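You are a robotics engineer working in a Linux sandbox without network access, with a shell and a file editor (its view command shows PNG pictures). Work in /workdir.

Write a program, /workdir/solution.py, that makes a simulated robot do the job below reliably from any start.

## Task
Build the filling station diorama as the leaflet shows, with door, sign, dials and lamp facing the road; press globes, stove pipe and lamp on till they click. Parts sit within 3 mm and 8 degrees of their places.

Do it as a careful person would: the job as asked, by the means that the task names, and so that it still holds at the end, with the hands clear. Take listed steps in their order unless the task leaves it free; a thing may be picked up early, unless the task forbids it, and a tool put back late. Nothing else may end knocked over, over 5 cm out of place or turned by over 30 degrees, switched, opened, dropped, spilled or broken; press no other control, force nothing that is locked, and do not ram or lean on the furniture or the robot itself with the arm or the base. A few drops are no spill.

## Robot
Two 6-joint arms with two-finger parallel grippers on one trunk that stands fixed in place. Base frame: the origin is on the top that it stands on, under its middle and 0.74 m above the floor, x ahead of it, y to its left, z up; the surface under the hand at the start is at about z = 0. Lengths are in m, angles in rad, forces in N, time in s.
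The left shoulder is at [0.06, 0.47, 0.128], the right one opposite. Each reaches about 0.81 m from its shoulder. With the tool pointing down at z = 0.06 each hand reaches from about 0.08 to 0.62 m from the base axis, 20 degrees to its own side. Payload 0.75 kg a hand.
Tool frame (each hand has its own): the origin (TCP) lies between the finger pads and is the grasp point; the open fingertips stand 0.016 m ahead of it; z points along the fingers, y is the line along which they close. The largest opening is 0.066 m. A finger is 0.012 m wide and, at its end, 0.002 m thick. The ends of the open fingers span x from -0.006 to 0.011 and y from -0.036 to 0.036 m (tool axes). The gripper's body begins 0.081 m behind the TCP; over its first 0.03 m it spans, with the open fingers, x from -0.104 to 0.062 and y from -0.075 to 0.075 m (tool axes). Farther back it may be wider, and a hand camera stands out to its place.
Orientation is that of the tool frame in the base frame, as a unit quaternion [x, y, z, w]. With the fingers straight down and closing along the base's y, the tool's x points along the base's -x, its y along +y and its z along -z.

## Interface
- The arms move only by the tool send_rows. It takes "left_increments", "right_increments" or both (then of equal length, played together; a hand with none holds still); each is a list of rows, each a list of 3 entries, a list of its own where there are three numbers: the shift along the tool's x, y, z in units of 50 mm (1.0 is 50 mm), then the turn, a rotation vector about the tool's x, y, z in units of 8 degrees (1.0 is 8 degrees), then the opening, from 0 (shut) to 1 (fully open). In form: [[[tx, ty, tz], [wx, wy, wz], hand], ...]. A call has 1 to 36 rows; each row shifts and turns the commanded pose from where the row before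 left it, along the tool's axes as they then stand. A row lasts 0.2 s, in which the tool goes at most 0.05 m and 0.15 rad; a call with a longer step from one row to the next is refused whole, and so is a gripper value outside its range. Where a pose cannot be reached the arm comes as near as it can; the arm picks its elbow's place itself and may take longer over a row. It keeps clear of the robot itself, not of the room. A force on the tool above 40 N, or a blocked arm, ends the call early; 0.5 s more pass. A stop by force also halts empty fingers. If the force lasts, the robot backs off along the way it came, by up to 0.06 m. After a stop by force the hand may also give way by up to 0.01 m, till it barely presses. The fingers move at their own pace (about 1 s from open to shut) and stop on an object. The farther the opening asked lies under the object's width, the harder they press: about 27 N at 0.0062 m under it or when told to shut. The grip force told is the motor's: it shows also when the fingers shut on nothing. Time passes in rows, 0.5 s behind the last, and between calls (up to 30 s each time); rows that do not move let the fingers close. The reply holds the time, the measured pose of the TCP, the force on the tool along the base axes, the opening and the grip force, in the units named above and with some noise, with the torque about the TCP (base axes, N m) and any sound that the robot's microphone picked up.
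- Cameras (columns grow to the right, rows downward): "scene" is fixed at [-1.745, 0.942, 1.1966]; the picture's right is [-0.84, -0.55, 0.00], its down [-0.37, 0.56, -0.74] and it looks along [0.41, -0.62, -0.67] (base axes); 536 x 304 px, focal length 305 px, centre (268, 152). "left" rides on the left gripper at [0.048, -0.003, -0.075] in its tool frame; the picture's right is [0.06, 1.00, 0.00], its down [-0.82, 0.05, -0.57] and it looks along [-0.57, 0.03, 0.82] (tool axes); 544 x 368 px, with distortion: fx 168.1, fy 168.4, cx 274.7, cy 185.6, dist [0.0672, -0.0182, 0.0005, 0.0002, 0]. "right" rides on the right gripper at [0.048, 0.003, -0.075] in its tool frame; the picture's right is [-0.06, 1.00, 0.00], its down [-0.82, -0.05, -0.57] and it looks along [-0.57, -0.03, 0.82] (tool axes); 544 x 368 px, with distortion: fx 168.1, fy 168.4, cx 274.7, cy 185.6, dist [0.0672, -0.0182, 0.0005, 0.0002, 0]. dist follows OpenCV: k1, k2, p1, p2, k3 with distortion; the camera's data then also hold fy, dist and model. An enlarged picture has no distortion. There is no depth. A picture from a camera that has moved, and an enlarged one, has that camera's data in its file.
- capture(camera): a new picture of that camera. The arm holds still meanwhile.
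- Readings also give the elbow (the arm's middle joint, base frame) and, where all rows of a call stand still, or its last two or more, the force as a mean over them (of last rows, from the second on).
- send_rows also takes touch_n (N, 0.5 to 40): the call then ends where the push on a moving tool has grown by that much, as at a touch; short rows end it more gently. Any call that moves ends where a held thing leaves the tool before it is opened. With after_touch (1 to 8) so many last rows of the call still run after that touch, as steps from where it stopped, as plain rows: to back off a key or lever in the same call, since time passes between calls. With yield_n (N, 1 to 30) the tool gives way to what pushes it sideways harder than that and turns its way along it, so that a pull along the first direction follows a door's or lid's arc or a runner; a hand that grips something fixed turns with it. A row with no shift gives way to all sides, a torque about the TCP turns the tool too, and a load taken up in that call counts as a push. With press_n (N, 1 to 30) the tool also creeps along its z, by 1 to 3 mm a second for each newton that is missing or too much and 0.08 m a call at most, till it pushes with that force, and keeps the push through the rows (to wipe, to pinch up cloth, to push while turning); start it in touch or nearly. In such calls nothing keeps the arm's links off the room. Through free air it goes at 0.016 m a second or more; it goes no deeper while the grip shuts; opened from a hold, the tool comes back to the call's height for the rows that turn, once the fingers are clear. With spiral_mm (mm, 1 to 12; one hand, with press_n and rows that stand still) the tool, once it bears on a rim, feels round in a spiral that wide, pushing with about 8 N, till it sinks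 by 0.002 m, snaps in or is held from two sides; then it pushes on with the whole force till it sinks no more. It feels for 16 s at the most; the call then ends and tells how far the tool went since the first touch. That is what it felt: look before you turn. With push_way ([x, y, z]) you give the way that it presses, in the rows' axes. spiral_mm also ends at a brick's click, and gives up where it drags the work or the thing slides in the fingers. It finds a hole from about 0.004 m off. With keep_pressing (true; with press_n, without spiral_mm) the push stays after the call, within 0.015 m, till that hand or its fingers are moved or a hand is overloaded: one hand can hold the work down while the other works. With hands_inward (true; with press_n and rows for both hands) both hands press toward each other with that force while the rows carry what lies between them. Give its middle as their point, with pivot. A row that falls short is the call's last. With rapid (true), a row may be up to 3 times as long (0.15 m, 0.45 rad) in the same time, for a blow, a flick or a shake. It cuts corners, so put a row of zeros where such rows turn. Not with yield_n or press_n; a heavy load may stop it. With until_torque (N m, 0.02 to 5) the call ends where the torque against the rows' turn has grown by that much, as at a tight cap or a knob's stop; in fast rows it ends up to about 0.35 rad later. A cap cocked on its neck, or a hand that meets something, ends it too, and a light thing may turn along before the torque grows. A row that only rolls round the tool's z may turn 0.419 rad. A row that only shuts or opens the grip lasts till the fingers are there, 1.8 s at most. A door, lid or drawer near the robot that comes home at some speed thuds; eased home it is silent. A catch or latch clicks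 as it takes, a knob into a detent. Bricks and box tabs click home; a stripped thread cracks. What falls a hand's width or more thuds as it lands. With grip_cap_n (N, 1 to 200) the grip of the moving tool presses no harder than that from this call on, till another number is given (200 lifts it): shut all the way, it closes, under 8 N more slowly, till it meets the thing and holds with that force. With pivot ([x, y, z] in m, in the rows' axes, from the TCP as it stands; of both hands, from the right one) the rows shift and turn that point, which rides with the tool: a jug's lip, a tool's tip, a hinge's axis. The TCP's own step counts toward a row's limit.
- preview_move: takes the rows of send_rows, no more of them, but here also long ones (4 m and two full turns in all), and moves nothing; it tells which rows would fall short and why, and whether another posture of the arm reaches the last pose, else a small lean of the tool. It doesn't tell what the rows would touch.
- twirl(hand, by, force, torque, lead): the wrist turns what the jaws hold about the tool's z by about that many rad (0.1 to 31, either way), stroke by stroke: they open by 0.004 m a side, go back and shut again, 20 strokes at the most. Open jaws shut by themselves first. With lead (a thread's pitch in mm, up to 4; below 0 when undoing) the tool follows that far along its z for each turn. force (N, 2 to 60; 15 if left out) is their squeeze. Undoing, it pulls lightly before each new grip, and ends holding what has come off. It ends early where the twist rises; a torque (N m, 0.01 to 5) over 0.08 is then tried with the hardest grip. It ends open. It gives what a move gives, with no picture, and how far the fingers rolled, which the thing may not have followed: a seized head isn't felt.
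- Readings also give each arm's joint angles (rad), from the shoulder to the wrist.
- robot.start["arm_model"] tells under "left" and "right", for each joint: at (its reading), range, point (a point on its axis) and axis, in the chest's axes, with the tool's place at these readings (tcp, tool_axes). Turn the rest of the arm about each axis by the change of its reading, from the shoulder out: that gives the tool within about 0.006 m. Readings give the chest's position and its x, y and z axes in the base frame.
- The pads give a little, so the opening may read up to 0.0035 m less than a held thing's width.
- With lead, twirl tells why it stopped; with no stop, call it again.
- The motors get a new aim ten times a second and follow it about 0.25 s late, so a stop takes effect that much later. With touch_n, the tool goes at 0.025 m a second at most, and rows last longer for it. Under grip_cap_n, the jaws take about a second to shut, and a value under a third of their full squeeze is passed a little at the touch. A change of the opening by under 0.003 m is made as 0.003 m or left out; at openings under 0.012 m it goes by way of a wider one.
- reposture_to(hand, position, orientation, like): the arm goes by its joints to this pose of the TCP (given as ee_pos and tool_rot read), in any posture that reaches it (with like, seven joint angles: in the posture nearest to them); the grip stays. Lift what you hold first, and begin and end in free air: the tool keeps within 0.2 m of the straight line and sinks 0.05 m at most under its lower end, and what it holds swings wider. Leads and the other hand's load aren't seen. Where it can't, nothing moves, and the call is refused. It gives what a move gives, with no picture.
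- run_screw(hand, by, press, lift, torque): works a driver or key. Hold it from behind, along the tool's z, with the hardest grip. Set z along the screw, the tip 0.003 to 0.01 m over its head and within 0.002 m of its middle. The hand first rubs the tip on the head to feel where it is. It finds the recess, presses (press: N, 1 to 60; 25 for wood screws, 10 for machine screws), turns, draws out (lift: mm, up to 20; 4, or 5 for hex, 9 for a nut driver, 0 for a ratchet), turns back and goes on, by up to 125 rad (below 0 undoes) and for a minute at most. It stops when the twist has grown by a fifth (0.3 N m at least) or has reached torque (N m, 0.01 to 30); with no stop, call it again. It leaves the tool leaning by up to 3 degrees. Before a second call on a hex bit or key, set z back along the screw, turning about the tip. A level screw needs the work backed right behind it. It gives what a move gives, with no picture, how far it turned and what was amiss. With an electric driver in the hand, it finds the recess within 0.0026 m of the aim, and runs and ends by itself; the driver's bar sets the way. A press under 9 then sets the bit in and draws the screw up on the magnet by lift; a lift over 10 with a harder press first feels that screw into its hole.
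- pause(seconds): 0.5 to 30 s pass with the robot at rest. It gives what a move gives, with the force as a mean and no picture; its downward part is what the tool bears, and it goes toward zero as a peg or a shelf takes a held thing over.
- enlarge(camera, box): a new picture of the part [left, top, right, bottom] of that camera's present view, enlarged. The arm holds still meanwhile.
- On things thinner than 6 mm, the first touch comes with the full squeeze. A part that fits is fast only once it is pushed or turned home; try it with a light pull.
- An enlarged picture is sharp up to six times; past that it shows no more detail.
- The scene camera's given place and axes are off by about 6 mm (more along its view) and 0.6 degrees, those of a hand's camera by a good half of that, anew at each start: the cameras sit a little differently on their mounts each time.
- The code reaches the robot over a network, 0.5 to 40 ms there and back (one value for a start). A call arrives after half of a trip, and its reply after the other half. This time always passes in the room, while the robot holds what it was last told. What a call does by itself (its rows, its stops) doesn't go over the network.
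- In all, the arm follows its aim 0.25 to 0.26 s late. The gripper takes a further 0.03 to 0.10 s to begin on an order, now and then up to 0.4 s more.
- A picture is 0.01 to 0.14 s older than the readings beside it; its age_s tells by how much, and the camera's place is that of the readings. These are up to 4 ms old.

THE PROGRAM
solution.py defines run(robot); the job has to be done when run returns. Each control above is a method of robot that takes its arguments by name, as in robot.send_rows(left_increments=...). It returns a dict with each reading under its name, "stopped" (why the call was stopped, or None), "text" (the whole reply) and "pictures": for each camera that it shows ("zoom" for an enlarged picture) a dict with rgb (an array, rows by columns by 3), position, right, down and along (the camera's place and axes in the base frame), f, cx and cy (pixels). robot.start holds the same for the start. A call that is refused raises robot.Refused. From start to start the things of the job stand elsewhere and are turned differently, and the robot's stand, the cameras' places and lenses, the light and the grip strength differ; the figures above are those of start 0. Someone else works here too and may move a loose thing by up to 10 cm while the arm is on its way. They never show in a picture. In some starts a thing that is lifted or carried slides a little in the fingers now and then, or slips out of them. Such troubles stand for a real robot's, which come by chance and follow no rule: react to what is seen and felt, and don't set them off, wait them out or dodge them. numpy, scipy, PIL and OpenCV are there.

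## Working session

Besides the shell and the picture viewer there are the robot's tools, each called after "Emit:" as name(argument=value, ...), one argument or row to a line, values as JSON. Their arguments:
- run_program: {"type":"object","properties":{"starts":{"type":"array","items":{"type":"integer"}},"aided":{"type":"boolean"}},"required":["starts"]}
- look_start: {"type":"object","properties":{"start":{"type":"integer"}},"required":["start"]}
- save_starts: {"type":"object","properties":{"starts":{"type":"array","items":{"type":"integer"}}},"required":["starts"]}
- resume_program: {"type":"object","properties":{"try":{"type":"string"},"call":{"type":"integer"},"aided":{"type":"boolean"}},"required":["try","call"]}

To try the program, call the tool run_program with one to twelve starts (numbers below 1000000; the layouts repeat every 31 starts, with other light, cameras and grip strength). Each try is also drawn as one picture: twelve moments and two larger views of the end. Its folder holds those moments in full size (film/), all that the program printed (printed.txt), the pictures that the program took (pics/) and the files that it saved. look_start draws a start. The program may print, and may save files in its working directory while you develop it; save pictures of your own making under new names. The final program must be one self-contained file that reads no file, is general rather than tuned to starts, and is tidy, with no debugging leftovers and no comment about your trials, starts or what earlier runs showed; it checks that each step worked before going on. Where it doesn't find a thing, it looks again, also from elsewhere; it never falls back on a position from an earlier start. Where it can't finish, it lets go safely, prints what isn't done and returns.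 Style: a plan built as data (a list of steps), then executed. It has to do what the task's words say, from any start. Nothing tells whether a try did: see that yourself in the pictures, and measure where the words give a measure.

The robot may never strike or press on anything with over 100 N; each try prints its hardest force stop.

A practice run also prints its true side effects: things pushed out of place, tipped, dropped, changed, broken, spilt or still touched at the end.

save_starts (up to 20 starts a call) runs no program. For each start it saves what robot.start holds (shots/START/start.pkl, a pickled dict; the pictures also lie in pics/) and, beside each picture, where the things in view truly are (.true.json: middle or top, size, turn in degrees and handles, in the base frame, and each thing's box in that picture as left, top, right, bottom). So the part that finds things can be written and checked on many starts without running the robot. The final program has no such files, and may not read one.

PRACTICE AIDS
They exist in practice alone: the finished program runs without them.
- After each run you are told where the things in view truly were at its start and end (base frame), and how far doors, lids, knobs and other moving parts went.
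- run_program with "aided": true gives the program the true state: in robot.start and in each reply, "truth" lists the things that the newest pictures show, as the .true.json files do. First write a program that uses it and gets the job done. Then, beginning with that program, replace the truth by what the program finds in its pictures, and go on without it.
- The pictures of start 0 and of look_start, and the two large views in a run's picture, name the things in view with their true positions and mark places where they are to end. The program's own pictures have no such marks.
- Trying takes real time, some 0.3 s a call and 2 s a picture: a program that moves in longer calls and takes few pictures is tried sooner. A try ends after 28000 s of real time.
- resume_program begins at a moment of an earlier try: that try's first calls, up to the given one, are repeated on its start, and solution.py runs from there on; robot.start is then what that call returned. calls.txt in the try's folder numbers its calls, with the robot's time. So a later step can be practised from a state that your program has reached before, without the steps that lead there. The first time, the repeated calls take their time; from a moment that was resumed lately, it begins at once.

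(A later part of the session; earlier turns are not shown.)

View /workdir/v/a.png

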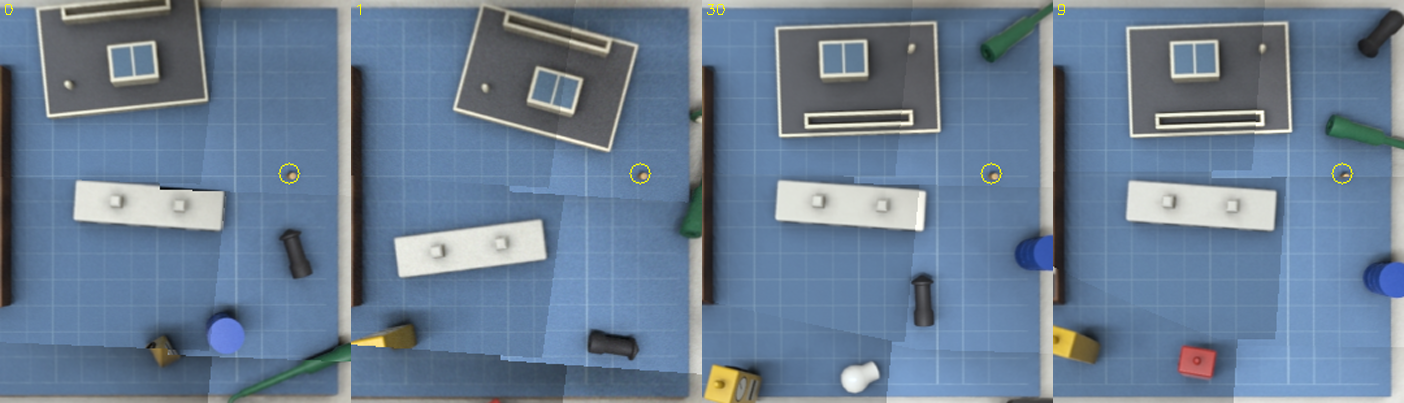

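```bash
cd /workdir && wc -l src/*.py && cat src/00_head.py src/05_paints.py src/10_geom.py src/20_models.py
```

```text
    23 src/00_head.py
    58 src/05_paints.py
   213 src/10_geom.py
   182 src/20_models.py
    69 src/25_kit.py
   220 src/30_vision.py
   312 src/35_detect.py
   105 src/40_kin.py
    76 src/45_belief.py
   162 src/50_arm.py
   175 src/55_room.py
    25 src/58_parts.py
   130 src/60_survey.py
   131 src/65_grasp.py
   125 src/70_handle.py
   100 src/75_insert.py
    57 src/80_job.py
    39 src/90_plan.py
  2202 total
"""Builds the filling station diorama with two arms and their hand cameras.

Every part is modelled as a few convex solids. The models are fitted to the edges in the hand
cameras' pictures: to find the parts, to measure how the arms truly stand, and to line a held part
up with its place. Grasps and regrasps are searched for with the arms' kinematics and a model of
the gripper. The job itself is the list PLAN at the end of the file.
"""
from contextlib import suppress
from dataclasses import dataclass, field
from functools import cached_property, lru_cache
from itertools import product
from typing import NamedTuple

import cv2
import numpy as np
from scipy.linalg import block_diag
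from scipy.spatial.transform import Rotation

MM = 0.001
DEG = np.pi / 180
X, Y, Z = np.eye(3)
HANDS = ("left", "right")



# Colour under good light; how much darker and brighter it may look (log units); how much of its
# saturation gloss may take away; how far its hue may stray; how much an edge of it is to be trusted.
PALETTE = {
    "table": ((210, 209, 202), 0.9, 0.25, 0.5, 0.045, 1.0),
    "mat": ((100, 130, 165), 0.7, 0.22, 0.15, 0.045, 1.0),
    "paving": ((195, 194, 185), 0.6, 0.22, 0.5, 0.045, 1.0),
    "road": ((97, 98, 102), 0.55, 0.25, 0.5, 0.045, 1.0),
    "floor": ((155, 119, 83), 0.7, 0.22, 0.2, 0.05, 1.0),
    "grass": ((121, 142, 77), 0.6, 0.28, 0.2, 0.07, 0.3),
    "hedge": ((88, 106, 62), 1.1, 0.25, 0.3, 0.06, 1.0),
    "walnut": ((110, 68, 47), 1.2, 0.35, 0.7, 0.06, 1.0),
    "wood": ((165, 135, 92), 1.1, 0.25, 0.45, 0.05, 1.0),
    "oak": ((230, 190, 118), 0.9, 0.2, 0.35, 0.045, 1.0),
    "cream": ((205, 197, 168), 1.2, 0.22, 0.5, 0.05, 1.0),
    "white": ((225, 225, 217), 1.25, 0.2, 0.5, 0.06, 1.0),
    "grey": ((158, 159, 156), 1.0, 0.3, 0.5, 0.055, 1.0),
    "brick": ((150, 84, 62), 0.9, 0.3, 0.35, 0.055, 1.0),
    "green": ((55, 120, 84), 1.15, 0.3, 0.4, 0.1, 1.0),
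    "glass": ((101, 130, 158), 1.1, 0.25, 0.3, 0.06, 1.0),
    "red": ((225, 58, 54), 1.2, 0.6, 0.68, 0.06, 1.0),
    "yellow": ((235, 190, 48), 1.1, 0.35, 0.5, 0.09, 1.0),
    "blue": ((46, 88, 205), 1.4, 0.3, 0.45, 0.06, 1.0),
    "black": ((52, 53, 55), 1.0, 0.45, 0.5, 0.07, 1.0),
    "hand": ((47, 47, 47), 1.0, 0.55, 0.5, 0.08, 1.0),
    "other": ((128, 128, 128), 3.0, 3.0, 0.0, 3.0, 0.0),
}
CHROMA = np.float32([[1, 0, -1], [-1, 2, -1]]).T / np.sqrt([2, 6], dtype=np.float32)


def tone(rgb):
    """A colour as its brightness (log units) and two chromaticities."""
    mean = rgb.mean(-1, keepdims=True)
    return np.concatenate([np.log(mean + 12), rgb @ CHROMA / (mean + 3)], -1)


PAINTS = list(PALETTE)
PAINT_RGB = np.array([p[0] for p in PALETTE.values()], np.float32)
PAINT_TONE = tone(PAINT_RGB)
PAINT_HUE = np.arctan2(PAINT_TONE[:, 2], PAINT_TONE[:, 1])
PAINT_RANGE = np.float32(np.c_[[p[1:5] for p in PALETTE.values()], np.cos(PAINT_HUE), np.sin(PAINT_HUE),
                               np.hypot(PAINT_TONE[:, 1], PAINT_TONE[:, 2])])
PAINT_TRUST = np.array([p[5] for p in PALETTE.values()] + [0.8])
GROUND_PAINTS = [PAINTS.index(name) for name in ("table", "mat", "paving", "road")]


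def likeness(tones, paint):
    """How well colours (as tones) suit the paints, from 0 to 1; paint -1 suits everything fairly."""
    level, a, b = np.moveaxis(tones - PAINT_TONE[paint], -1, 0)
    dark, bright, gloss, stray, cos, sin, saturation = np.moveaxis(PAINT_RANGE[paint], -1, 0)
    along, across = a * cos + b * sin, b * cos - a * sin
    grain = stray ** 2 + 9 * np.exp(-2 * tones[..., 0])
    faded = np.maximum(np.maximum(along, -gloss * saturation - along), 0)
    dimmed = np.maximum(np.maximum(level - bright, -dark - level), 0)
    misfit = across ** 2 / grain + faded ** 2 / (grain + (0.12 * saturation) ** 2) + (dimmed / 0.22) ** 2
    return np.where(paint < 0, 0.6, np.exp(-0.5 * misfit))


# ---------------------------------------------------------------- poses (4 x 4 matrices)

def frame(rot=np.eye(3), pos=(0, 0, 0)):
    out = np.zeros(np.broadcast_shapes(rot.shape[:-2], np.shape(pos)[:-1]) + (4, 4))
    out[..., :3, :3], out[..., :3, 3], out[..., 3, 3] = rot, pos, 1
    return out


def shift(x=0.0, y=0.0, z=0.0):
    return frame(pos=(x, y, z))


def spin(vector):
    return cv2.Rodrigues(np.array(vector, float))[0]


def turn(axis, angle):
    return frame(spin(np.asarray(axis) * angle))


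def rotvec(rot):
    return Rotation.from_matrix(rot[..., :3, :3]).as_rotvec()


def inv(pose):
    back = pose[..., :3, :3].swapaxes(-1, -2)
    return frame(back, -(back @ pose[..., :3, 3:])[..., 0])


def apply(pose, points):
    """One point or a list of them, moved by one pose or by each of a stack."""
    offset = pose[..., :3, 3] if np.ndim(points) == 1 else pose[..., None, :3, 3]
    return np.asarray(points) @ pose[..., :3, :3].swapaxes(-1, -2) + offset


def unit(v):
    return v / (np.linalg.norm(v, axis=-1, keepdims=True) + 1e-15)


def norm(v):
    return float(np.linalg.norm(v))


def nudge(step, about):
    """The motion that shifts the point `about` by step[:3] and turns by step[3:] around it."""
    rot = spin(step[3:])
    return frame(rot, about + step[:3] - rot @ about)


def gap(new, old, about):
    """The step for which nudge(step, about) @ old is new."""
    move = new @ inv(old)
    return np.r_[apply(move, about) - about, rotvec(move)]


def carry(offset):
    """Turns a small step about one point into the same step about a point `offset` from it."""
    out = np.eye(6)
    out[:3, 3:] = np.cross(np.eye(3), offset).T
    return out


def spread(metres, degrees):
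    """Covariance of a step, from its standard deviations."""
    return np.diag(np.r_[np.ones(3) * metres, np.ones(3) * degrees * DEG] ** 2)


# ---------------------------------------------------------------- convex solids and bodies

class Solid:
    """A convex solid spanned by a stack of rings (in mm), its edges rounded by `fillet`."""

    def __init__(self, rings, paint, fillet=0.0, crease=35.0, decal=False):
        v = np.asarray(rings, float) * MM
        nxt = np.roll(v, -1, axis=1)
        self.paint, self.fillet, self.decal = PAINTS.index(paint), fillet * MM, decal
        self.points = v.reshape(-1, 3)
        self.middle = self.points.mean(0)
        self.radius = np.linalg.norm(self.points - self.middle, axis=1).max() + 2 * self.fillet
        sides = unit(np.cross(nxt[1:] - v[:-1], v[1:] - nxt[:-1]))
        caps = unit(np.cross(v - v.mean(1, keepdims=True), nxt - v).sum(1))[[0, -1]] * [[-1], [1]]
        if caps[1] @ (v[-1].mean(0) - v[0].mean(0)) < 0:
            sides, caps = -sides, -caps
        bands = np.concatenate([np.broadcast_to(caps[0], v[:1].shape), sides,
                                np.broadcast_to(caps[1], v[:1].shape)])
        edges = [np.stack([v, nxt, bands[:-1], bands[1:]], 2).reshape(-1, 4, 3),
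                 np.stack([v[:-1], v[1:], np.roll(sides, 1, axis=1), sides], 2).reshape(-1, 4, 3)]
        self.edges = np.concatenate(edges)
        self.sharp = np.sum(self.edges[:, 2] * self.edges[:, 3], 1) < np.cos(crease * DEG)
        self.normals = np.concatenate([sides.reshape(-1, 3), caps])
        if fillet:
            bevels = unit(self.edges[self.sharp, 2] + self.edges[self.sharp, 3])
            self.normals = np.concatenate([self.normals, bevels])
        self.offsets = (self.normals @ self.points.T).max(1) + self.fillet
        if decal:
            self.edges = np.stack([v[1], nxt[1], bands[-1], bands[-1]], 1)
            self.sharp = np.ones(len(self.edges), bool)

    def depth(self, points):
        """How far points lie outside the solid (a lower bound; negative inside)."""
        return (points @ self.normals.T - self.offsets).max(-1)


class Model:
    def __init__(self, solids):
        self.solids = solids
        self.firm = [s for s in solids if not s.decal]
        self.edges = np.concatenate([s.edges for s in solids])
        self.sharp = np.concatenate([s.sharp for s in solids])
        self.fillet = np.concatenate([np.full(len(s.edges), s.fillet) for s in solids])
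        self.flat = np.concatenate([np.full(len(s.edges), s.decal) for s in solids])
        self.middles = np.array([s.middle for s in solids])
        self.radii = np.array([s.radius for s in solids])
        self.points = np.concatenate([s.points for s in self.firm])
        self.pad = np.concatenate([np.full(len(s.points), s.fillet) for s in self.firm])
        self.low = (self.points - self.pad[:, None]).min(0)
        self.high = (self.points + self.pad[:, None]).max(0)
        self.middle = (self.low + self.high) / 2
        self.radius = np.linalg.norm(self.points - self.middle, axis=1).max() + self.pad.max()


@dataclass(eq=False)
class Body:
    model: Model
    pose: np.ndarray

    @property
    def middle(self):
        return apply(self.pose, self.model.middle)


def cast(bodies, eye, rays):
    """For unit rays from one point: distance, paint, normal and body number of what each hits."""
    count = len(rays)
    dist, paint = np.full(count, 9.0), np.full(count, -1)
    normal, owner = np.zeros((count, 3)), np.full(count, -1)
    for number, body in enumerate(bodies):
        rot, model = body.pose[:3, :3], body.model
        start, ways = (eye - body.pose[:3, 3]) @ rot, rays @ rot
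        towards = model.middle - start
        if towards @ towards > model.radius ** 2 and \
                (ways @ towards).max(initial=0) ** 2 < towards @ towards - model.radius ** 2:
            continue
        towards = model.middles - start
        beyond = np.sum(towards ** 2, 1) - model.radii ** 2
        near = towards @ ways.T > np.where(beyond > 0, np.sqrt(np.abs(beyond)), -np.inf)[:, None]
        for k in np.flatnonzero(near.any(1)):
            solid, which = model.solids[k], np.flatnonzero(near[k])
            slope = ways[which] @ solid.normals.T + 1e-14
            reach = (solid.offsets - solid.normals @ start) / slope
            entry = np.where(slope < 0, reach, -np.inf)
            face = entry.argmax(1)
            first = entry[np.arange(len(which)), face]
            hit = (first > 0) & (first < np.where(slope > 0, reach, np.inf).min(1)) & (first < dist[which])
            which = which[hit]
            dist[which], paint[which], owner[which] = first[hit], solid.paint, number
            normal[which] = solid.normals[face[hit]] @ rot.T
    return dist, paint, normal, owner


def clearance(bodies, points, horizon=0.03):
    """For each point the distance to the nearest body, capped at `horizon`."""
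    out = np.full(len(points), horizon)
    centre = points.mean(0)
    extent = np.sqrt(np.sum((points - centre) ** 2, 1).max())
    for body in bodies:
        if norm(body.middle - centre) > extent + body.model.radius + horizon:
            continue
        local = (points - body.pose[:3, 3]) @ body.pose[:3, :3]
        close = np.flatnonzero(np.all((local > body.model.low - horizon) & (local < body.model.high + horizon), 1))
        if len(close):
            for solid in body.model.firm:
                out[close] = np.minimum(out[close], solid.depth(local[close]))
    return out


def box(x, y, z, paint, fillet=0.0):
    """A box between the given bounds (mm); a single number stands for plus and minus that."""
    (x0, x1), (y0, y1), (z0, z1) = (np.sort(np.ones(2) * b if np.ndim(b) else [-b, b]) + [fillet, -fillet]
                                    for b in (x, y, z))
    ring = [(x0, y0), (x1, y0), (x1, y1), (x0, y1)]
    return Solid([[(*p, h) for p in ring] for h in (z0, z1)], paint, fillet)


def lathe(profile, paint, at=(0, 0, 0), sides=24, rot=np.eye(3), crease=35.0):
    """A solid of revolution from (radius, height) pairs; with four sides a square prism."""
    angle = (np.arange(sides) + 0.5) * 2 * np.pi / sides
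    scale = np.sqrt(2) if sides == 4 else 1.0
    rings = [np.c_[scale * r * np.cos(angle), scale * r * np.sin(angle), np.full(sides, h)] for r, h in profile]
    return Solid(np.array(rings) @ rot.T + at, paint, crease=crease)


def rod(a, b, radius, paint):
    way = np.subtract(b, a)
    rot = Rotation.align_vectors([way], [Z])[0].as_matrix()
    return lathe([(radius, 0), (radius, norm(way))], paint, a, 12, rot, 100)


def decal(face, level, outline, paint, layer=1):
    """A painted patch on a face ("+z", "-y" ...) at that level; outline: two spans, or a polygon."""
    if len(outline) == 2:
        (a0, a1), (b0, b1) = (b if np.ndim(b) else (-b, b) for b in outline)
        outline = [(a0, b0), (a1, b0), (a1, b1), (a0, b1)]
    axis, lift = "xyz".index(face[1]), (0.01 if face[0] == "+" else -0.01) * layer
    return Solid([np.insert(np.array(outline, float), axis, h, axis=1) for h in (level, level + lift)],
                 paint, decal=True)


def disc(a, b, radius):
    angle = np.arange(24) * np.pi / 12
    return np.c_[a + radius * np.cos(angle), b + radius * np.sin(angle)]



# ---------------------------------------------------------------- the kit, in mm
# Each model stands on z = 0 and faces -y, the side of the road.

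def peg(x, y, z, radius, height, paint, nose=2.5, tip=0.55, sides=16):
    profile = [(radius, 0), (radius, height - nose), (radius * tip, height)]
    return lathe(profile, paint, (x, y, z), sides, crease=50)


def trough(x, y, z, length, width, wall, height, paint):
    """Four low walls round a slot of the given inner size."""
    a, b, up = length / 2, width / 2, (z, z + height)
    return [s for side in (-1, 1) for s in (
        box((x - a - wall, x + a + wall), (y + side * b, y + side * (b + wall)), up, paint),
        box((x + side * a, x + side * (a + wall)), (y - b, y + b), up, paint))]


def table_model():
    return Model([box((-400, 700), 900, (-30, 0), "table")])


def board_model():
    return Model([box(390, 150, (-9, -0.3), "wood"), decal("+z", -0.3, (389.7, 149.7), "mat", 30)])


def base_model():
    top, tall, core, lip, slot = 16.14§, 75.65§, 4.92§, 8.95§, 2.97§
    cx, cy, sx, sy = -65.11§, 41.31§, 50.08§, 31.04§
    ex, ey = 138.27§, 88.62§
    solids = [box(140, 90, (0, top), "walnut", 1.5), decal("+z", top, (ex, ey), "paving"),
              decal("+z", top, (ex, (-ey, -70.37§)), "road", 2),
              decal("+z", top, ((-113.40§, -16.58§), (10.74§, 72.44§)), "floor", 2),
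              decal("+z", top, ((-1.16§, ex), (27.67§, ey)), "grass", 2)]
    up, low = (top, top + tall), (top, top + 74.61§)
    pr, ph, pn, pt = 2.50§, 7.10§, 1.54§, 0.50§
    for a, b in product((-1, 1), repeat=2):
        x, y = cx + a * sx, cy + b * sy
        solids += [box((x - core, x + core), (y - core, y + core), up, "cream"), peg(x, y, up[1], pr, ph, "cream", pn, pt)]
        for side in (-1, 1):
            solids += [box((x - a * core, x - a * lip), (y + side * slot, y + side * core), low, "cream"),
                       box((x + side * slot, x + side * core), (y - b * core, y - b * lip), low, "cream")]
    x, y, d, r, h, n, t = -65.05§, 44.11§, 12.99§, 2.29§, 7.94§, 1.57§, 0.59§
    solids += [peg(x + s * d, y, top, r, h, "white", n, t) for s in (-1, 1)]
    x, y, d, r, h, n, t = 55.07§, -45.86§, 44.14§, 2.97§, 7.82§, 2.43§, 0.63§
    solids += [peg(x + s * d, y, top, r, h, "white", n, t) for s in (-1, 1)]
    solids += [peg(31.95§, 46.20§, top, 3.91§, 7.93§, "white", 1.92§, 0.75§), peg(118.01§, 21.72§, top, 2.38§, 8.88§, "white", 0.75§, 0.75§)]
    return Model(solids + trough(80.10§, 75.37§, top, 77.88§, 5.37§, 1.73§, 8.90§, "hedge"))


def finger_model():
    """One finger in the tool's frame, shut."""
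    rings = []
    for back, y1 in ((0, 1.44), (42, 21.2), (70, 29)):
        x0, x1, y0 = -1.1 - 0.39 * back, 8.9 + 0.19 * back, -0.2 + 0.11 * back
        rings.append([(x, y, 15 - back) for x, y in ((x0, y0), (x1, y0), (x1, y1), (x0, y1))])
    knuckle = lathe([(10.2, 6.5), (10.2, 30)], "other", (18.2, 0, -50.5), 12, spin(-X * np.pi / 2))
    return Model([Solid(rings, "hand"), knuckle, box((-29, 23), (6, 34), (-77, -45), "other")])


def slab(length, height, paint, fillet):
    return box(length / 2, 2.5, (0, height), paint, fillet)


def back_model():
    return Model([slab(89.07§, 75.98§, "brick", 1.0)])


def side_model():
    w, z0, z1, rim, bar = 13.95§, 32.55§, 60.54§, 2.27§, 1.00§
    solids = [slab(51.08§, 76.09§, "brick", 1.0)]
    for face, level in (("-y", -2.5), ("+y", 2.5)):
        solids.append(decal(face, level, (w, (z0, z1)), "white"))
        middle = (z0 + z1) / 2
        solids += [decal(face, level, ((a * bar, a * (w - rim)), span), "glass", 2)
                   for a in (-1, 1) for span in ((z0 + rim, middle - bar), (middle + bar, z1 - rim))]
    return Model(solids)


def front_model():
    w, sill, head, x0, x1 = 44.48§, 23.54§, 60.18§, -35.22§, 9.18§
    spans = [(w, (0, sill)), (w, (head, 75.89§)), ((-w, x0), (sill, head)), ((x1, w), (sill, head)),
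             ((-14.96§, -12.51§), (sill, head))]
    return Model([box(x, 2.5, z, "green") for x, z in spans]
                 + [decal("-y", -2.5, ((13.43§, 36.79§), (1.70§, 58.29§)), "white"),
                    decal("-y", -2.5, ((17.31§, 32.79§), (31.36§, 53.60§)), "glass", 2),
                    decal("-y", -2.5, (39.20§, (63.36§, 72.77§)), "white"),
                    decal("-y", -2.5, (37.10§, (66.97§, 69.34§)), "red", 2)])


def sign_model():
    return Model([slab(72, 30, "grey", 1.0), decal("-y", -2.5, (35.05§, (9.69§, 29.48§)), "red"),
                  decal("-y", -2.5, (33.44§, (10.99§, 27.45§)), "white", 2)])


def fence_model():
    w, half, top, sill = 37.98§, 2.95§, 39.90§, 12.11§
    pickets = [box((x - half, x + half), 2.45, (sill - 1, top), "white", 0.8) for x in np.linspace(half - w, w - half, 8)]
    return Model(pickets + [box(w, 2.5, (0, sill), "white", 0.8), box(w, 2.5, (28.14§, 34.03§), "white", 0.5)])


def counter_model():
    z, r, d = 28.53§, 2.80§, 13
    return Model([box(21.96§, 8.97§, (0, z), "walnut", 0.5), box(23.01§, 10.08§, (z, 30.32§), "oak", 0.5)]
                 + [decal("-z", 0, disc(s * d, 0, r), "black") for s in (-1, 1)])


def roof_model():
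    top = 9.14§
    x, y, a, b, h = -9.07§, 11.14§, 16.93§, 12.93§, 22.00§
    c, d, e = 0.70§, 14.43§, 10.41§
    return Model([box(60.06§, 40.78§, (0, top), "cream", 0.6), decal("+z", top, (57.98§, 38.90§), "road"),
                  box((x - a, x + a), (y - b, y + b), (top, h), "cream", 0.8),
                  peg(40.04§, 20.06§, top, 2.42§, 7.92§, "cream", 1.75§, 0.56§)]
                 + [decal("+z", h, ((x + s * c, x + s * d), (y - e, y + e)), "glass") for s in (-1, 1)]
                 + trough(-0.06§, -30.83§, top, 72.97§, 5.84§, 2.44§, 7.69§, "cream"))


def island_model():
    top, d, r, h, n, t = 10.76§, 23.04§, 3.99§, 9.20§, 2.21§, 0.71§
    first, width, pitch, z0, z1 = -53.20§, 13.08§, 21.34§, 1.95§, 9.18§
    return Model([box(54.95§, 14.87§, (0, top), "white", 1.5)] + [peg(s * d, 0, top, r, h, "white", n, t, 4) for s in (-1, 1)]
                 + [decal(face, 15 * s, ((-s * x, -s * (x + width)), (z0, z1)), "black")
                    for face, s in (("-y", -1), ("+y", 1)) for x in first + pitch * np.arange(5)])


def pump_model(paint):
    w, d, top, zc = 10.93§, 8.39§, 53.78§, 41.60§
    hose = [(w, -3.18§, 37.92§), (w, -3.29§, 24.38§), (w, 0.09§, 15.68§), (w, 2.84§, 28.59§), (w, 2.85§, 44.95§)]
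    lw = 7.54§
    return Model([box(w, d, (0, top), paint, 1.2), peg(0, 0, top, 2.47§, 6.91§, paint, 1.45§, 0.50§),
                  decal("-y", -d, disc(0, zc, 8.50§), "black"), decal("-y", -d, disc(0, zc, 7.58§), "white", 2),
                  decal("-y", -d, (lw, (7.47§, 27.73§)), "white"), decal("-y", -d, (lw, (15.57§, 20.64§)), "black", 2),
                  decal("-z", 0, (4, 4), "black")]
                 + [rod(a, b, 1.1, "black") for a, b in zip(hose, hose[1:])])


def drum_model():
    r, rib = 11.00§, 11.50§
    return Model([lathe([(r, 0), (r, 32.00§)], "blue")]
                 + [lathe([(rib, z), (rib, z + 1)], "blue") for z in (0.10§, 10.30§, 20.60§, 31.00§)])


def pipe_model():
    socket, shaft, cap, z0, z1 = 7.48§, 6.01§, 8.53§, 30.95§, 12.21§
    return Model([lathe([(socket, 0), (socket, 9.38§), (shaft, z1)], "black", crease=60),
                  lathe([(shaft, z1), (shaft, z0)], "black"),
                  lathe([(cap, z0), (cap, 32.60§), (1.03§, 37.21§)], "black")])


def lamp_model():
    foot, stem, pole, z0, z1, z2 = 7.91§, 6.43§, 3.01§, 14.63§, 42.21§, 92.06§
    reach, top, z3, z4 = -20.08§, 103.95§, 97.12§, 90.06§
    arm = [(0, 0, z2), (0, 0, 99.75§), (0, -4.62§, top), (0, -17.94§, 103.99§), (0, reach, 101.86§), (0, reach, z3)]
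    return Model([lathe([(foot, 0), (foot, 10.12§), (stem, z0)], "green", crease=60),
                  lathe([(stem, z0), (stem, 38.18§), (pole, z1)], "green", crease=60),
                  lathe([(pole, z1), (pole, z2)], "green", sides=16),
                  lathe([(8.97§, z4), (9.08§, 90.87§), (2.82§, z3)], "green", (0, reach, 0)),
                  lathe([(1.38§, 86.32§), (3.33§, 87.13§), (4.16§, z4)], "white", (0, reach, 0), 12),
                  decal("-z", 0, disc(0, 0, 3.68§), "black")]
                 + [rod(a, b, 1.89§, "green") for a, b in zip(arm, arm[1:])])


def globe_model():
    neck, z = 6.74§, 7.91§
    ball = [(neck, z), (9.02§, 12.17§), (10.08§, 16.00§), (9.51§, 20.84§), (6.71§, 24.71§), (2.45§, 26.55§), (0.3, 26.76§)]
    return Model([lathe([(6.71§, 0), (neck, z)], "white"), lathe(ball, "white", crease=80),
                  decal("-z", 0, disc(0, 0, 3.2), "grey")])


def rack_model(length):
    return Model([box(length / 2, (s * 3§, s * 8§), (0, 10§), "wood", 0.5) for s in (-1, 1)])


def keep_out_model():
    """The space behind the board in which the leaflet leans, and the walls."""
    steps = [box((-200, 290), (165 + 35 * k, 420), (-9, 45 + 50 * k), "other") for k in range(6)]
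    return Model(steps + [box(900, (335, 420), (-9, 600), "other"), box((620, 700), 600, (-9, 600), "other")])


def plinth_model():
    return Model([lathe([(105, 0), (105, 25)], "hand"), lathe([(80, 0), (80, 170)], "hand")])
```

```bash
cd /workdir && cat src/25_kit.py src/30_vision.py
```

```text
BALL_RADIUS, BALL_HEIGHT = 10 * MM, 17 * MM
UPRIGHT, UPSIDE_DOWN = np.eye(3), spin(X * np.pi)
ON_FACE, ON_BACK, ON_LEFT, ON_RIGHT = (spin(axis * np.pi / 2) for axis in (X, -X, -Y, Y))


class Hold(NamedTuple):
    """Where a part may be gripped (mm). Held so, it has to slide the last `slide` mm to its seat by itself."""
    axis: np.ndarray
    point: tuple
    dislike: float = 0.0
    slide: float = 0.0


@dataclass(eq=False)
class Kind:
    """What is known of a part beforehand.

    rests: the ways it may lie. turns: in how many ways round it fits (0: any)."""
    model: Model
    rests: list
    turns: int
    holds: list = ()
    ball: bool = False
    racked: bool = False

    def __post_init__(self):
        self.rests, self.holds = np.array(self.rests), [Hold(*hold) for hold in self.holds]
        self.rack = rack_model(1.2 * self.model.high[0] / MM)

    @cached_property
    def in_rack(self):
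        return Kind(Model(self.model.solids + self.rack.solids), [UPRIGHT], self.turns)

    @cached_property
    def ways_round(self):
        count = self.turns or 24
        return np.array([turn(Z, 2 * np.pi * k / count) for k in range(count)])


def upper_edge(height, *places):
    return [(Y, (s * x, 0, height), x / 12) for x in places for s in ((1, -1) if x else (1,))]


def pump_kind(paint):
    return Kind(pump_model(paint), [UPRIGHT, ON_FACE, ON_BACK, ON_LEFT, ON_RIGHT], 1,
                [(axis, (0, 0, z), dislike + (axis is X) / 4) for axis in (X, Y) for z, dislike in ((44, 0), (34, 0.2))])


KINDS = {
    "front": Kind(front_model(), [UPRIGHT], 1, upper_edge(66, 0, 10, 20), racked=True),
    "back": Kind(back_model(), [UPRIGHT], 2, upper_edge(66, 0, 10, 20), racked=True),
    "side": Kind(side_model(), [UPRIGHT], 2, upper_edge(66, 0, 6) + [(X, (0, 0, 70), 3, 25)], racked=True),
    "roof": Kind(roof_model(), [UPRIGHT], 1, [(Y, (-9, 11, 18), 0), (Y, (-2, 11, 18), 0), (X, (-9, 9, 18), 0.3)]),
    "red pump": pump_kind("red"),
    "yellow pump": pump_kind("yellow"),
    "drum": Kind(drum_model(), [UPRIGHT, ON_FACE], 0, [(Y, (0, 0, 16), 0), (Y, (0, 0, 24), 0.1)]),
    "counter": Kind(counter_model(), [UPRIGHT, ON_FACE, ON_LEFT, UPSIDE_DOWN], 2,
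                    [(Y, (0, 0, 21), 0), (Y, (0, 0, 14), 0.3), (Y, (10, 0, 18), 0.5), (X, (0, 0, 21), 0.5),
                     (X, (0, 0, 14), 0.6), (Z, (0, 0, 15), 0.5)]),
    "island": Kind(island_model(), [UPRIGHT], 2, [(Y, (0, 0, 6.5), 0)]),
    "lamp": Kind(lamp_model(), [UPRIGHT, ON_LEFT, ON_RIGHT], 1,
                 [(spin(Z * a * DEG) @ Y, (0, 0, 30), 0) for a in range(0, 180, 15)]),
    "fence": Kind(fence_model(), [UPRIGHT], 2, upper_edge(30, 0, 10), racked=True),
    "sign": Kind(sign_model(), [UPRIGHT], 1, upper_edge(21, 0, 12), racked=True),
    "pipe": Kind(pipe_model(), [UPRIGHT, ON_FACE], 0, [(Y, (0, 0, 17), 0), (Y, (0, 0, 21), 0.1), (Y, (0, 0, 6), 0.5)]),
    "globe": Kind(globe_model(), [UPRIGHT, spin(X * 80 * DEG), UPSIDE_DOWN], 0, [(Y, (0, 0, 17), 0)], ball=True),
}

# ---------------------------------------------------------------- pictures and edge fitting

class View:
    """One picture as a pinhole camera sees it; `pose` is the camera's place in the room."""

    def __init__(self, picture):
        rgb = picture["rgb"]
        self.size = np.array(rgb.shape[1::-1])
        self.f = float(picture["f"])
        self.centre = np.array([picture["cx"], picture["cy"]]) - 0.5
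        if "dist" in picture:
            given = np.array([[self.f, 0, self.centre[0]], [0, picture["fy"], self.centre[1]], [0, 0, 1]])
            self.f *= 1.065
            plain = np.array([[self.f, 0, self.centre[0]], [0, self.f, self.centre[1]], [0, 0, 1]])
            maps = cv2.initUndistortRectifyMap(given, np.array(picture["dist"], float), None, plain,
                                               tuple(int(n) for n in self.size), cv2.CV_32FC1)
            rgb = cv2.remap(rgb, *maps, cv2.INTER_CUBIC, borderMode=cv2.BORDER_REPLICATE)
        self.rgb = rgb
        self.soft = cv2.GaussianBlur(rgb.astype(np.float32), (0, 0), 0.7)
        self.margin = 3
        axes = np.stack([picture[k] for k in ("right", "down", "along")], 1)
        self.pose = frame(Rotation.from_matrix(axes).as_matrix(), picture["position"])
        self.gain = np.ones(3, np.float32)
        self.arm, self.hand = None, []

    @property
    def eye(self):
        return self.pose[:3, 3]

    def project(self, points):
        local = (points - self.eye) @ self.pose[:3, :3]
        depth = np.maximum(local[..., 2:], 1e-4)
        return self.centre + self.f * local[..., :2] / depth, depth[..., 0]

    def rays(self, pixels):
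        return unit(np.c_[(pixels - self.centre) / self.f, np.ones(len(pixels))]) @ self.pose[:3, :3].T

    def inside(self, pixels, margin=0):
        edge = self.margin + margin
        return np.all((pixels > edge) & (pixels < self.size - 1 - edge), -1)

    def colours(self, pixels):
        grid = np.asarray(pixels, np.float32).reshape(len(pixels), -1, 2)
        got = [cv2.remap(self.soft, grid[k:k + 30000], None, cv2.INTER_LINEAR, borderMode=cv2.BORDER_REPLICATE)
               for k in range(0, len(grid), 30000)]
        return np.minimum(np.concatenate(got).reshape(*pixels.shape[:-1], 3) * self.gain, 255 * self.gain.min())

    def grid(self, step):
        u, v = np.meshgrid(*(np.arange(self.margin, n - self.margin, step, dtype=float) for n in self.size))
        return np.c_[u.ravel(), v.ravel()]

    def balance(self, bodies):
        """Sets exposure and white balance by the large level surfaces in view."""
        pixels = self.grid(14)
        _, paint, normal, _ = cast(bodies + self.hand, self.eye, self.rays(pixels))
        colours = self.soft[pixels[:, 1].astype(int), pixels[:, 0].astype(int)]
        use = np.isin(paint, GROUND_PAINTS) & (normal[:, 2] > 0.9) & (colours.max(1) < 250)
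        if use.sum() > 15:
            ratio = np.log(PAINT_RGB[paint[use]] / (colours[use] + 1))
            level = ratio.mean(1, keepdims=True)
            self.gain = np.exp(np.percentile(level, 40) + np.median(ratio - level, 0)).astype(np.float32)


@dataclass
class Outline:
    """Points on a body's visible edges, with the picture's normal and the paint on either side."""
    points: np.ndarray
    normals: np.ndarray
    paints: np.ndarray
    weights: np.ndarray
    edge: np.ndarray
    part: np.ndarray


def outline(view, body, others, spacing):
    model, rot = body.model, body.pose[:3, :3]
    to_camera = inv(view.pose) @ body.pose
    sight = apply(inv(body.pose), view.eye) - model.edges[:, 0]
    facing = np.einsum("eij,ej->ei", model.edges[:, 2:], sight) > model.fillet[:, None]
    rim = facing[:, 0] ^ facing[:, 1]
    grazing = model.flat & (np.sum(model.edges[:, 2] * unit(sight), 1) < 0.17)
    edge = np.flatnonzero(rim | (facing[:, 0] & model.sharp & ~grazing))
    a, b = apply(to_camera, model.edges[edge, 0]), apply(to_camera, model.edges[edge, 1])
    low, high = -view.centre / view.f, (view.size - view.centre) / view.f
    walls = np.array([[1, 0, -low[0]], [-1, 0, high[0]], [0, 1, -low[1]], [0, -1, high[1]], [0, 0, 1]])
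    at_a, at_b = (p @ walls.T - [0, 0, 0, 0, 0.02] for p in (a, b))
    cut = at_a / (at_a - at_b + 1e-15)
    t0, t1 = np.where(at_a < 0, cut, 0).max(1), np.where(at_b < 0, cut, 1).min(1)
    keep = (t1 > t0) & ~np.any((at_a < 0) & (at_b < 0), 1)
    edge, t0, t1, a, b = edge[keep], t0[keep], t1[keep], a[keep], b[keep]
    a, b = a + t0[:, None] * (b - a), a + t1[:, None] * (b - a)
    along = view.f * (b[:, :2] / b[:, 2:] - a[:, :2] / a[:, 2:])
    length = np.linalg.norm(along, axis=1)
    count = np.floor(np.minimum(length / spacing, 3 * np.sqrt(length / spacing)) + (edge * 0.618) % 1).astype(int)
    k = np.repeat(np.arange(len(edge)), count)
    s = (np.arange(len(k)) - np.repeat(np.cumsum(count) - count, count) + 0.5) / count[k]
    s = s * a[k, 2] / (s * a[k, 2] + (1 - s) * b[k, 2])
    part, edge = t0[k] + s * (t1 - t0)[k], edge[k]
    first, last, side, other = np.moveaxis(model.edges[edge], 1, 0)
    outward = unit(np.cross(last - first, sight[edge]))
    outward *= np.sign(np.sum(outward * (side + other), 1, keepdims=True))
    outward = np.where(rim[edge, None], outward, unit(side + other))
    points = first + part[:, None] * (last - first) + model.fillet[edge, None] * outward
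    normals = unit(along[k, ::-1] * [1, -1])
    world = apply(body.pose, points)
    pixels, depth = view.project(world)
    aside = (1.8 + 0.12 * model.fillet[edge] * view.f / depth)[:, None] * normals
    probes = np.concatenate([pixels - aside, pixels + aside, pixels])
    dist, paint, normal, owner = (x.reshape(3, len(k), *x.shape[1:])
                                  for x in cast([body] + others + view.hand, view.eye, view.rays(probes)))
    reach = np.linalg.norm(world - view.eye, axis=1)
    hidden = (dist[2] < reach - 0.5 * MM - 2 * model.fillet[edge]) | np.any(owner[:2] > len(others), 0)
    alike = paint[0] == paint[1]
    seam = alike & (np.sum(normal[0] * normal[1], 1) > 0.85) & (np.abs(dist[0] - dist[1]) < 4 * MM)
    keep = ~hidden & ~seam & np.any(owner[:2] == 0, 0) & view.inside(pixels)
    weights = np.where(alike, 0.4, 1.0) * np.where(rim[edge] | model.flat[edge], 1.0, 0.6)
    weights *= PAINT_TRUST[paint[:2]].min(0)
    keep &= weights > 0
    return Outline(points[keep], normals[keep], paint[:2].T[keep], weights[keep], edge[keep], part[keep])


def probe(view, pixels, line, reach):
    """Looks along each normal for edges between the expected paints: their offsets and merits."""
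    steps = np.arange(-reach - 5, reach + 6)
    tangents = line.normals[:, ::-1] * [1, -1]
    spots = pixels[:, None] + steps[:, None] * line.normals[:, None]
    colours = sum(view.colours(spots + d * tangents[:, None]) for d in (-1.3, 0.0, 1.3)) / 3
    tones = tone(colours)
    root = np.power(colours + 6, 0.8)
    slope = np.linalg.norm(root[:, 2:] - root[:, :-2], axis=2)
    left, mid, right = slope[:, 3:-5], slope[:, 4:-4], slope[:, 5:-3]
    offsets = steps[5:-5] + np.clip(0.5 * (left - right) / np.minimum(left + right - 2 * mid, -1e-6), -0.5, 0.5)
    near = (tones[:, 2:-8] + tones[:, 3:-7]) / 2, (tones[:, 7:-3] + tones[:, 8:-2]) / 2
    far = tones[:, :-10], tones[:, 10:]
    suits = [np.maximum(likeness(near[k], line.paints[:, k:k + 1]), 0.6 * likeness(far[k], line.paints[:, k:k + 1]))
             for k in (0, 1)]
    contrast = (near[1] - near[0]) ** 2 @ np.float32([3, 1, 1])
    merit = (mid >= left) & (mid > right) & view.inside(spots[:, 5:-5])
    merit = merit * mid ** 2 / (mid ** 2 + 2.2 ** 2) * contrast / (contrast + 0.07 ** 2)
    merit *= (0.12 + 0.88 * suits[0]) * (0.12 + 0.88 * suits[1])
    best = np.argsort(-merit, axis=1)[:, :4]
    return np.take_along_axis(offsets, best, 1), np.take_along_axis(merit, best, 1)


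@dataclass
class Fit:
    move: np.ndarray
    cov: np.ndarray
    support: float
    count: int


def fit(views, bodies, others, about, cov, origin=np.eye(4), spacing=7.0, loosest=25.0):
    """Finds the rigid motion of `bodies` that lays their edges on those in the views.

    The motion is expected near `origin`, with covariance `cov` about the point `about`.
    `others` only hide things and give the background. `support` tells how much of the outline
    was found in the end."""
    prior, move, doubt = np.linalg.inv(cov), np.eye(4), cov
    posterior, support, count = cov, 0.0, 0
    for stage in range(5):
        moved = [Body(b.model, move @ b.pose) for b in bodies]
        pivot = apply(move, about)
        rows = []
        for view, body in product(views, moved):
            line = outline(view, body, [b for b in moved if b is not body] + others, spacing)
            if not len(line.points):
                continue
            world = apply(body.pose, line.points)
            pixels, depth = view.project(world)
            pull = np.c_[line.normals * view.f, -np.sum(line.normals * (pixels - view.centre), 1)]
            pull = (pull / depth[:, None]) @ view.pose[:3, :3].T
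            jac = np.c_[pull, np.cross(world - pivot, pull)]
            floor = np.hypot(0.6, 0.12 * MM * view.f / depth)
            loose = np.minimum(np.sqrt(np.sum((jac @ doubt) * jac, 1)), loosest)
            reach = int(np.percentile(loose, 85) * 2.5 + 4)
            rows.append((jac, *probe(view, pixels, line, reach), line.weights, floor, loose))
        if not rows:
            return Fit(move, cov, 0.0, 0)
        jac, offsets, merit, weights, floor, loose = (np.concatenate(x) for x in zip(*rows))
        away = gap(move, origin, apply(origin, about))
        step = np.zeros(6)
        if stage == 0:
            step, loose = vote(jac, offsets, merit, weights, floor, away, cov)
        for share in (1.0, 0.7, 0.5, 0.3, 0.15, 0.0) if stage < 3 else (0.3, 0.0, 0.0):
            sigma = np.hypot(floor, share * loose)[:, None]
            miss = offsets - (jac @ step)[:, None]
            belief = merit * np.exp(-0.5 * (miss / (1.4 * sigma)) ** 2)
            belief /= belief.sum(1, keepdims=True) + 0.12
            trust = belief.sum(1) * weights / (4 * sigma[:, 0] ** 2)
            aim = np.sum(belief * offsets, 1) / (belief.sum(1) + 1e-9)
            posterior = np.linalg.inv(prior + (jac.T * trust) @ jac)
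            step = posterior @ (jac.T @ (trust * aim) - prior @ away)
        found = np.max(merit * np.exp(-0.5 * (miss / (2 * sigma)) ** 2), 1)
        support, count = float(found @ weights / weights.sum()), len(weights)
        move = nudge(step, pivot) @ move
        doubt = 9 * posterior + 0.1 * np.outer(step, step)
        if stage and np.percentile(np.abs(jac @ step) / floor, 90) < 0.4:
            break
    return Fit(move, posterior, support, count)


def vote(jac, offsets, merit, weights, floor, away, cov):
    """Random search for the step that most edge points agree on, and how loosely it is known."""
    rng = np.random.default_rng(0)
    some = rng.permutation(len(jac))[:260]
    root, prior = np.linalg.cholesky(cov), np.linalg.inv(cov)
    loose = np.sqrt(np.sum((jac @ cov) * jac, 1))
    steps, scale = np.array([np.zeros(6), -away]), 1.0
    for scale in (1.2, 0.5, 0.22, 0.1):
        tries = np.concatenate([steps, np.repeat(steps, 480 // len(steps), 0)
                                + scale * rng.normal(size=(480 // len(steps) * len(steps), 6)) @ root.T])
        sigma = np.hypot(floor, 0.3 * scale * loose)[some, None]
        miss = (offsets[some] - (tries @ jac[some].T)[..., None]).astype(np.float32)
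        agree = np.max(merit[some] / (1 + (miss / sigma) ** 2), 2) @ weights[some] / weights[some].sum()
        agree -= 0.004 * np.sum(((tries + away) @ prior) * (tries + away), 1)
        steps = tries[np.argsort(-agree)[:12]]
    return steps[0], 0.12 * loose
```

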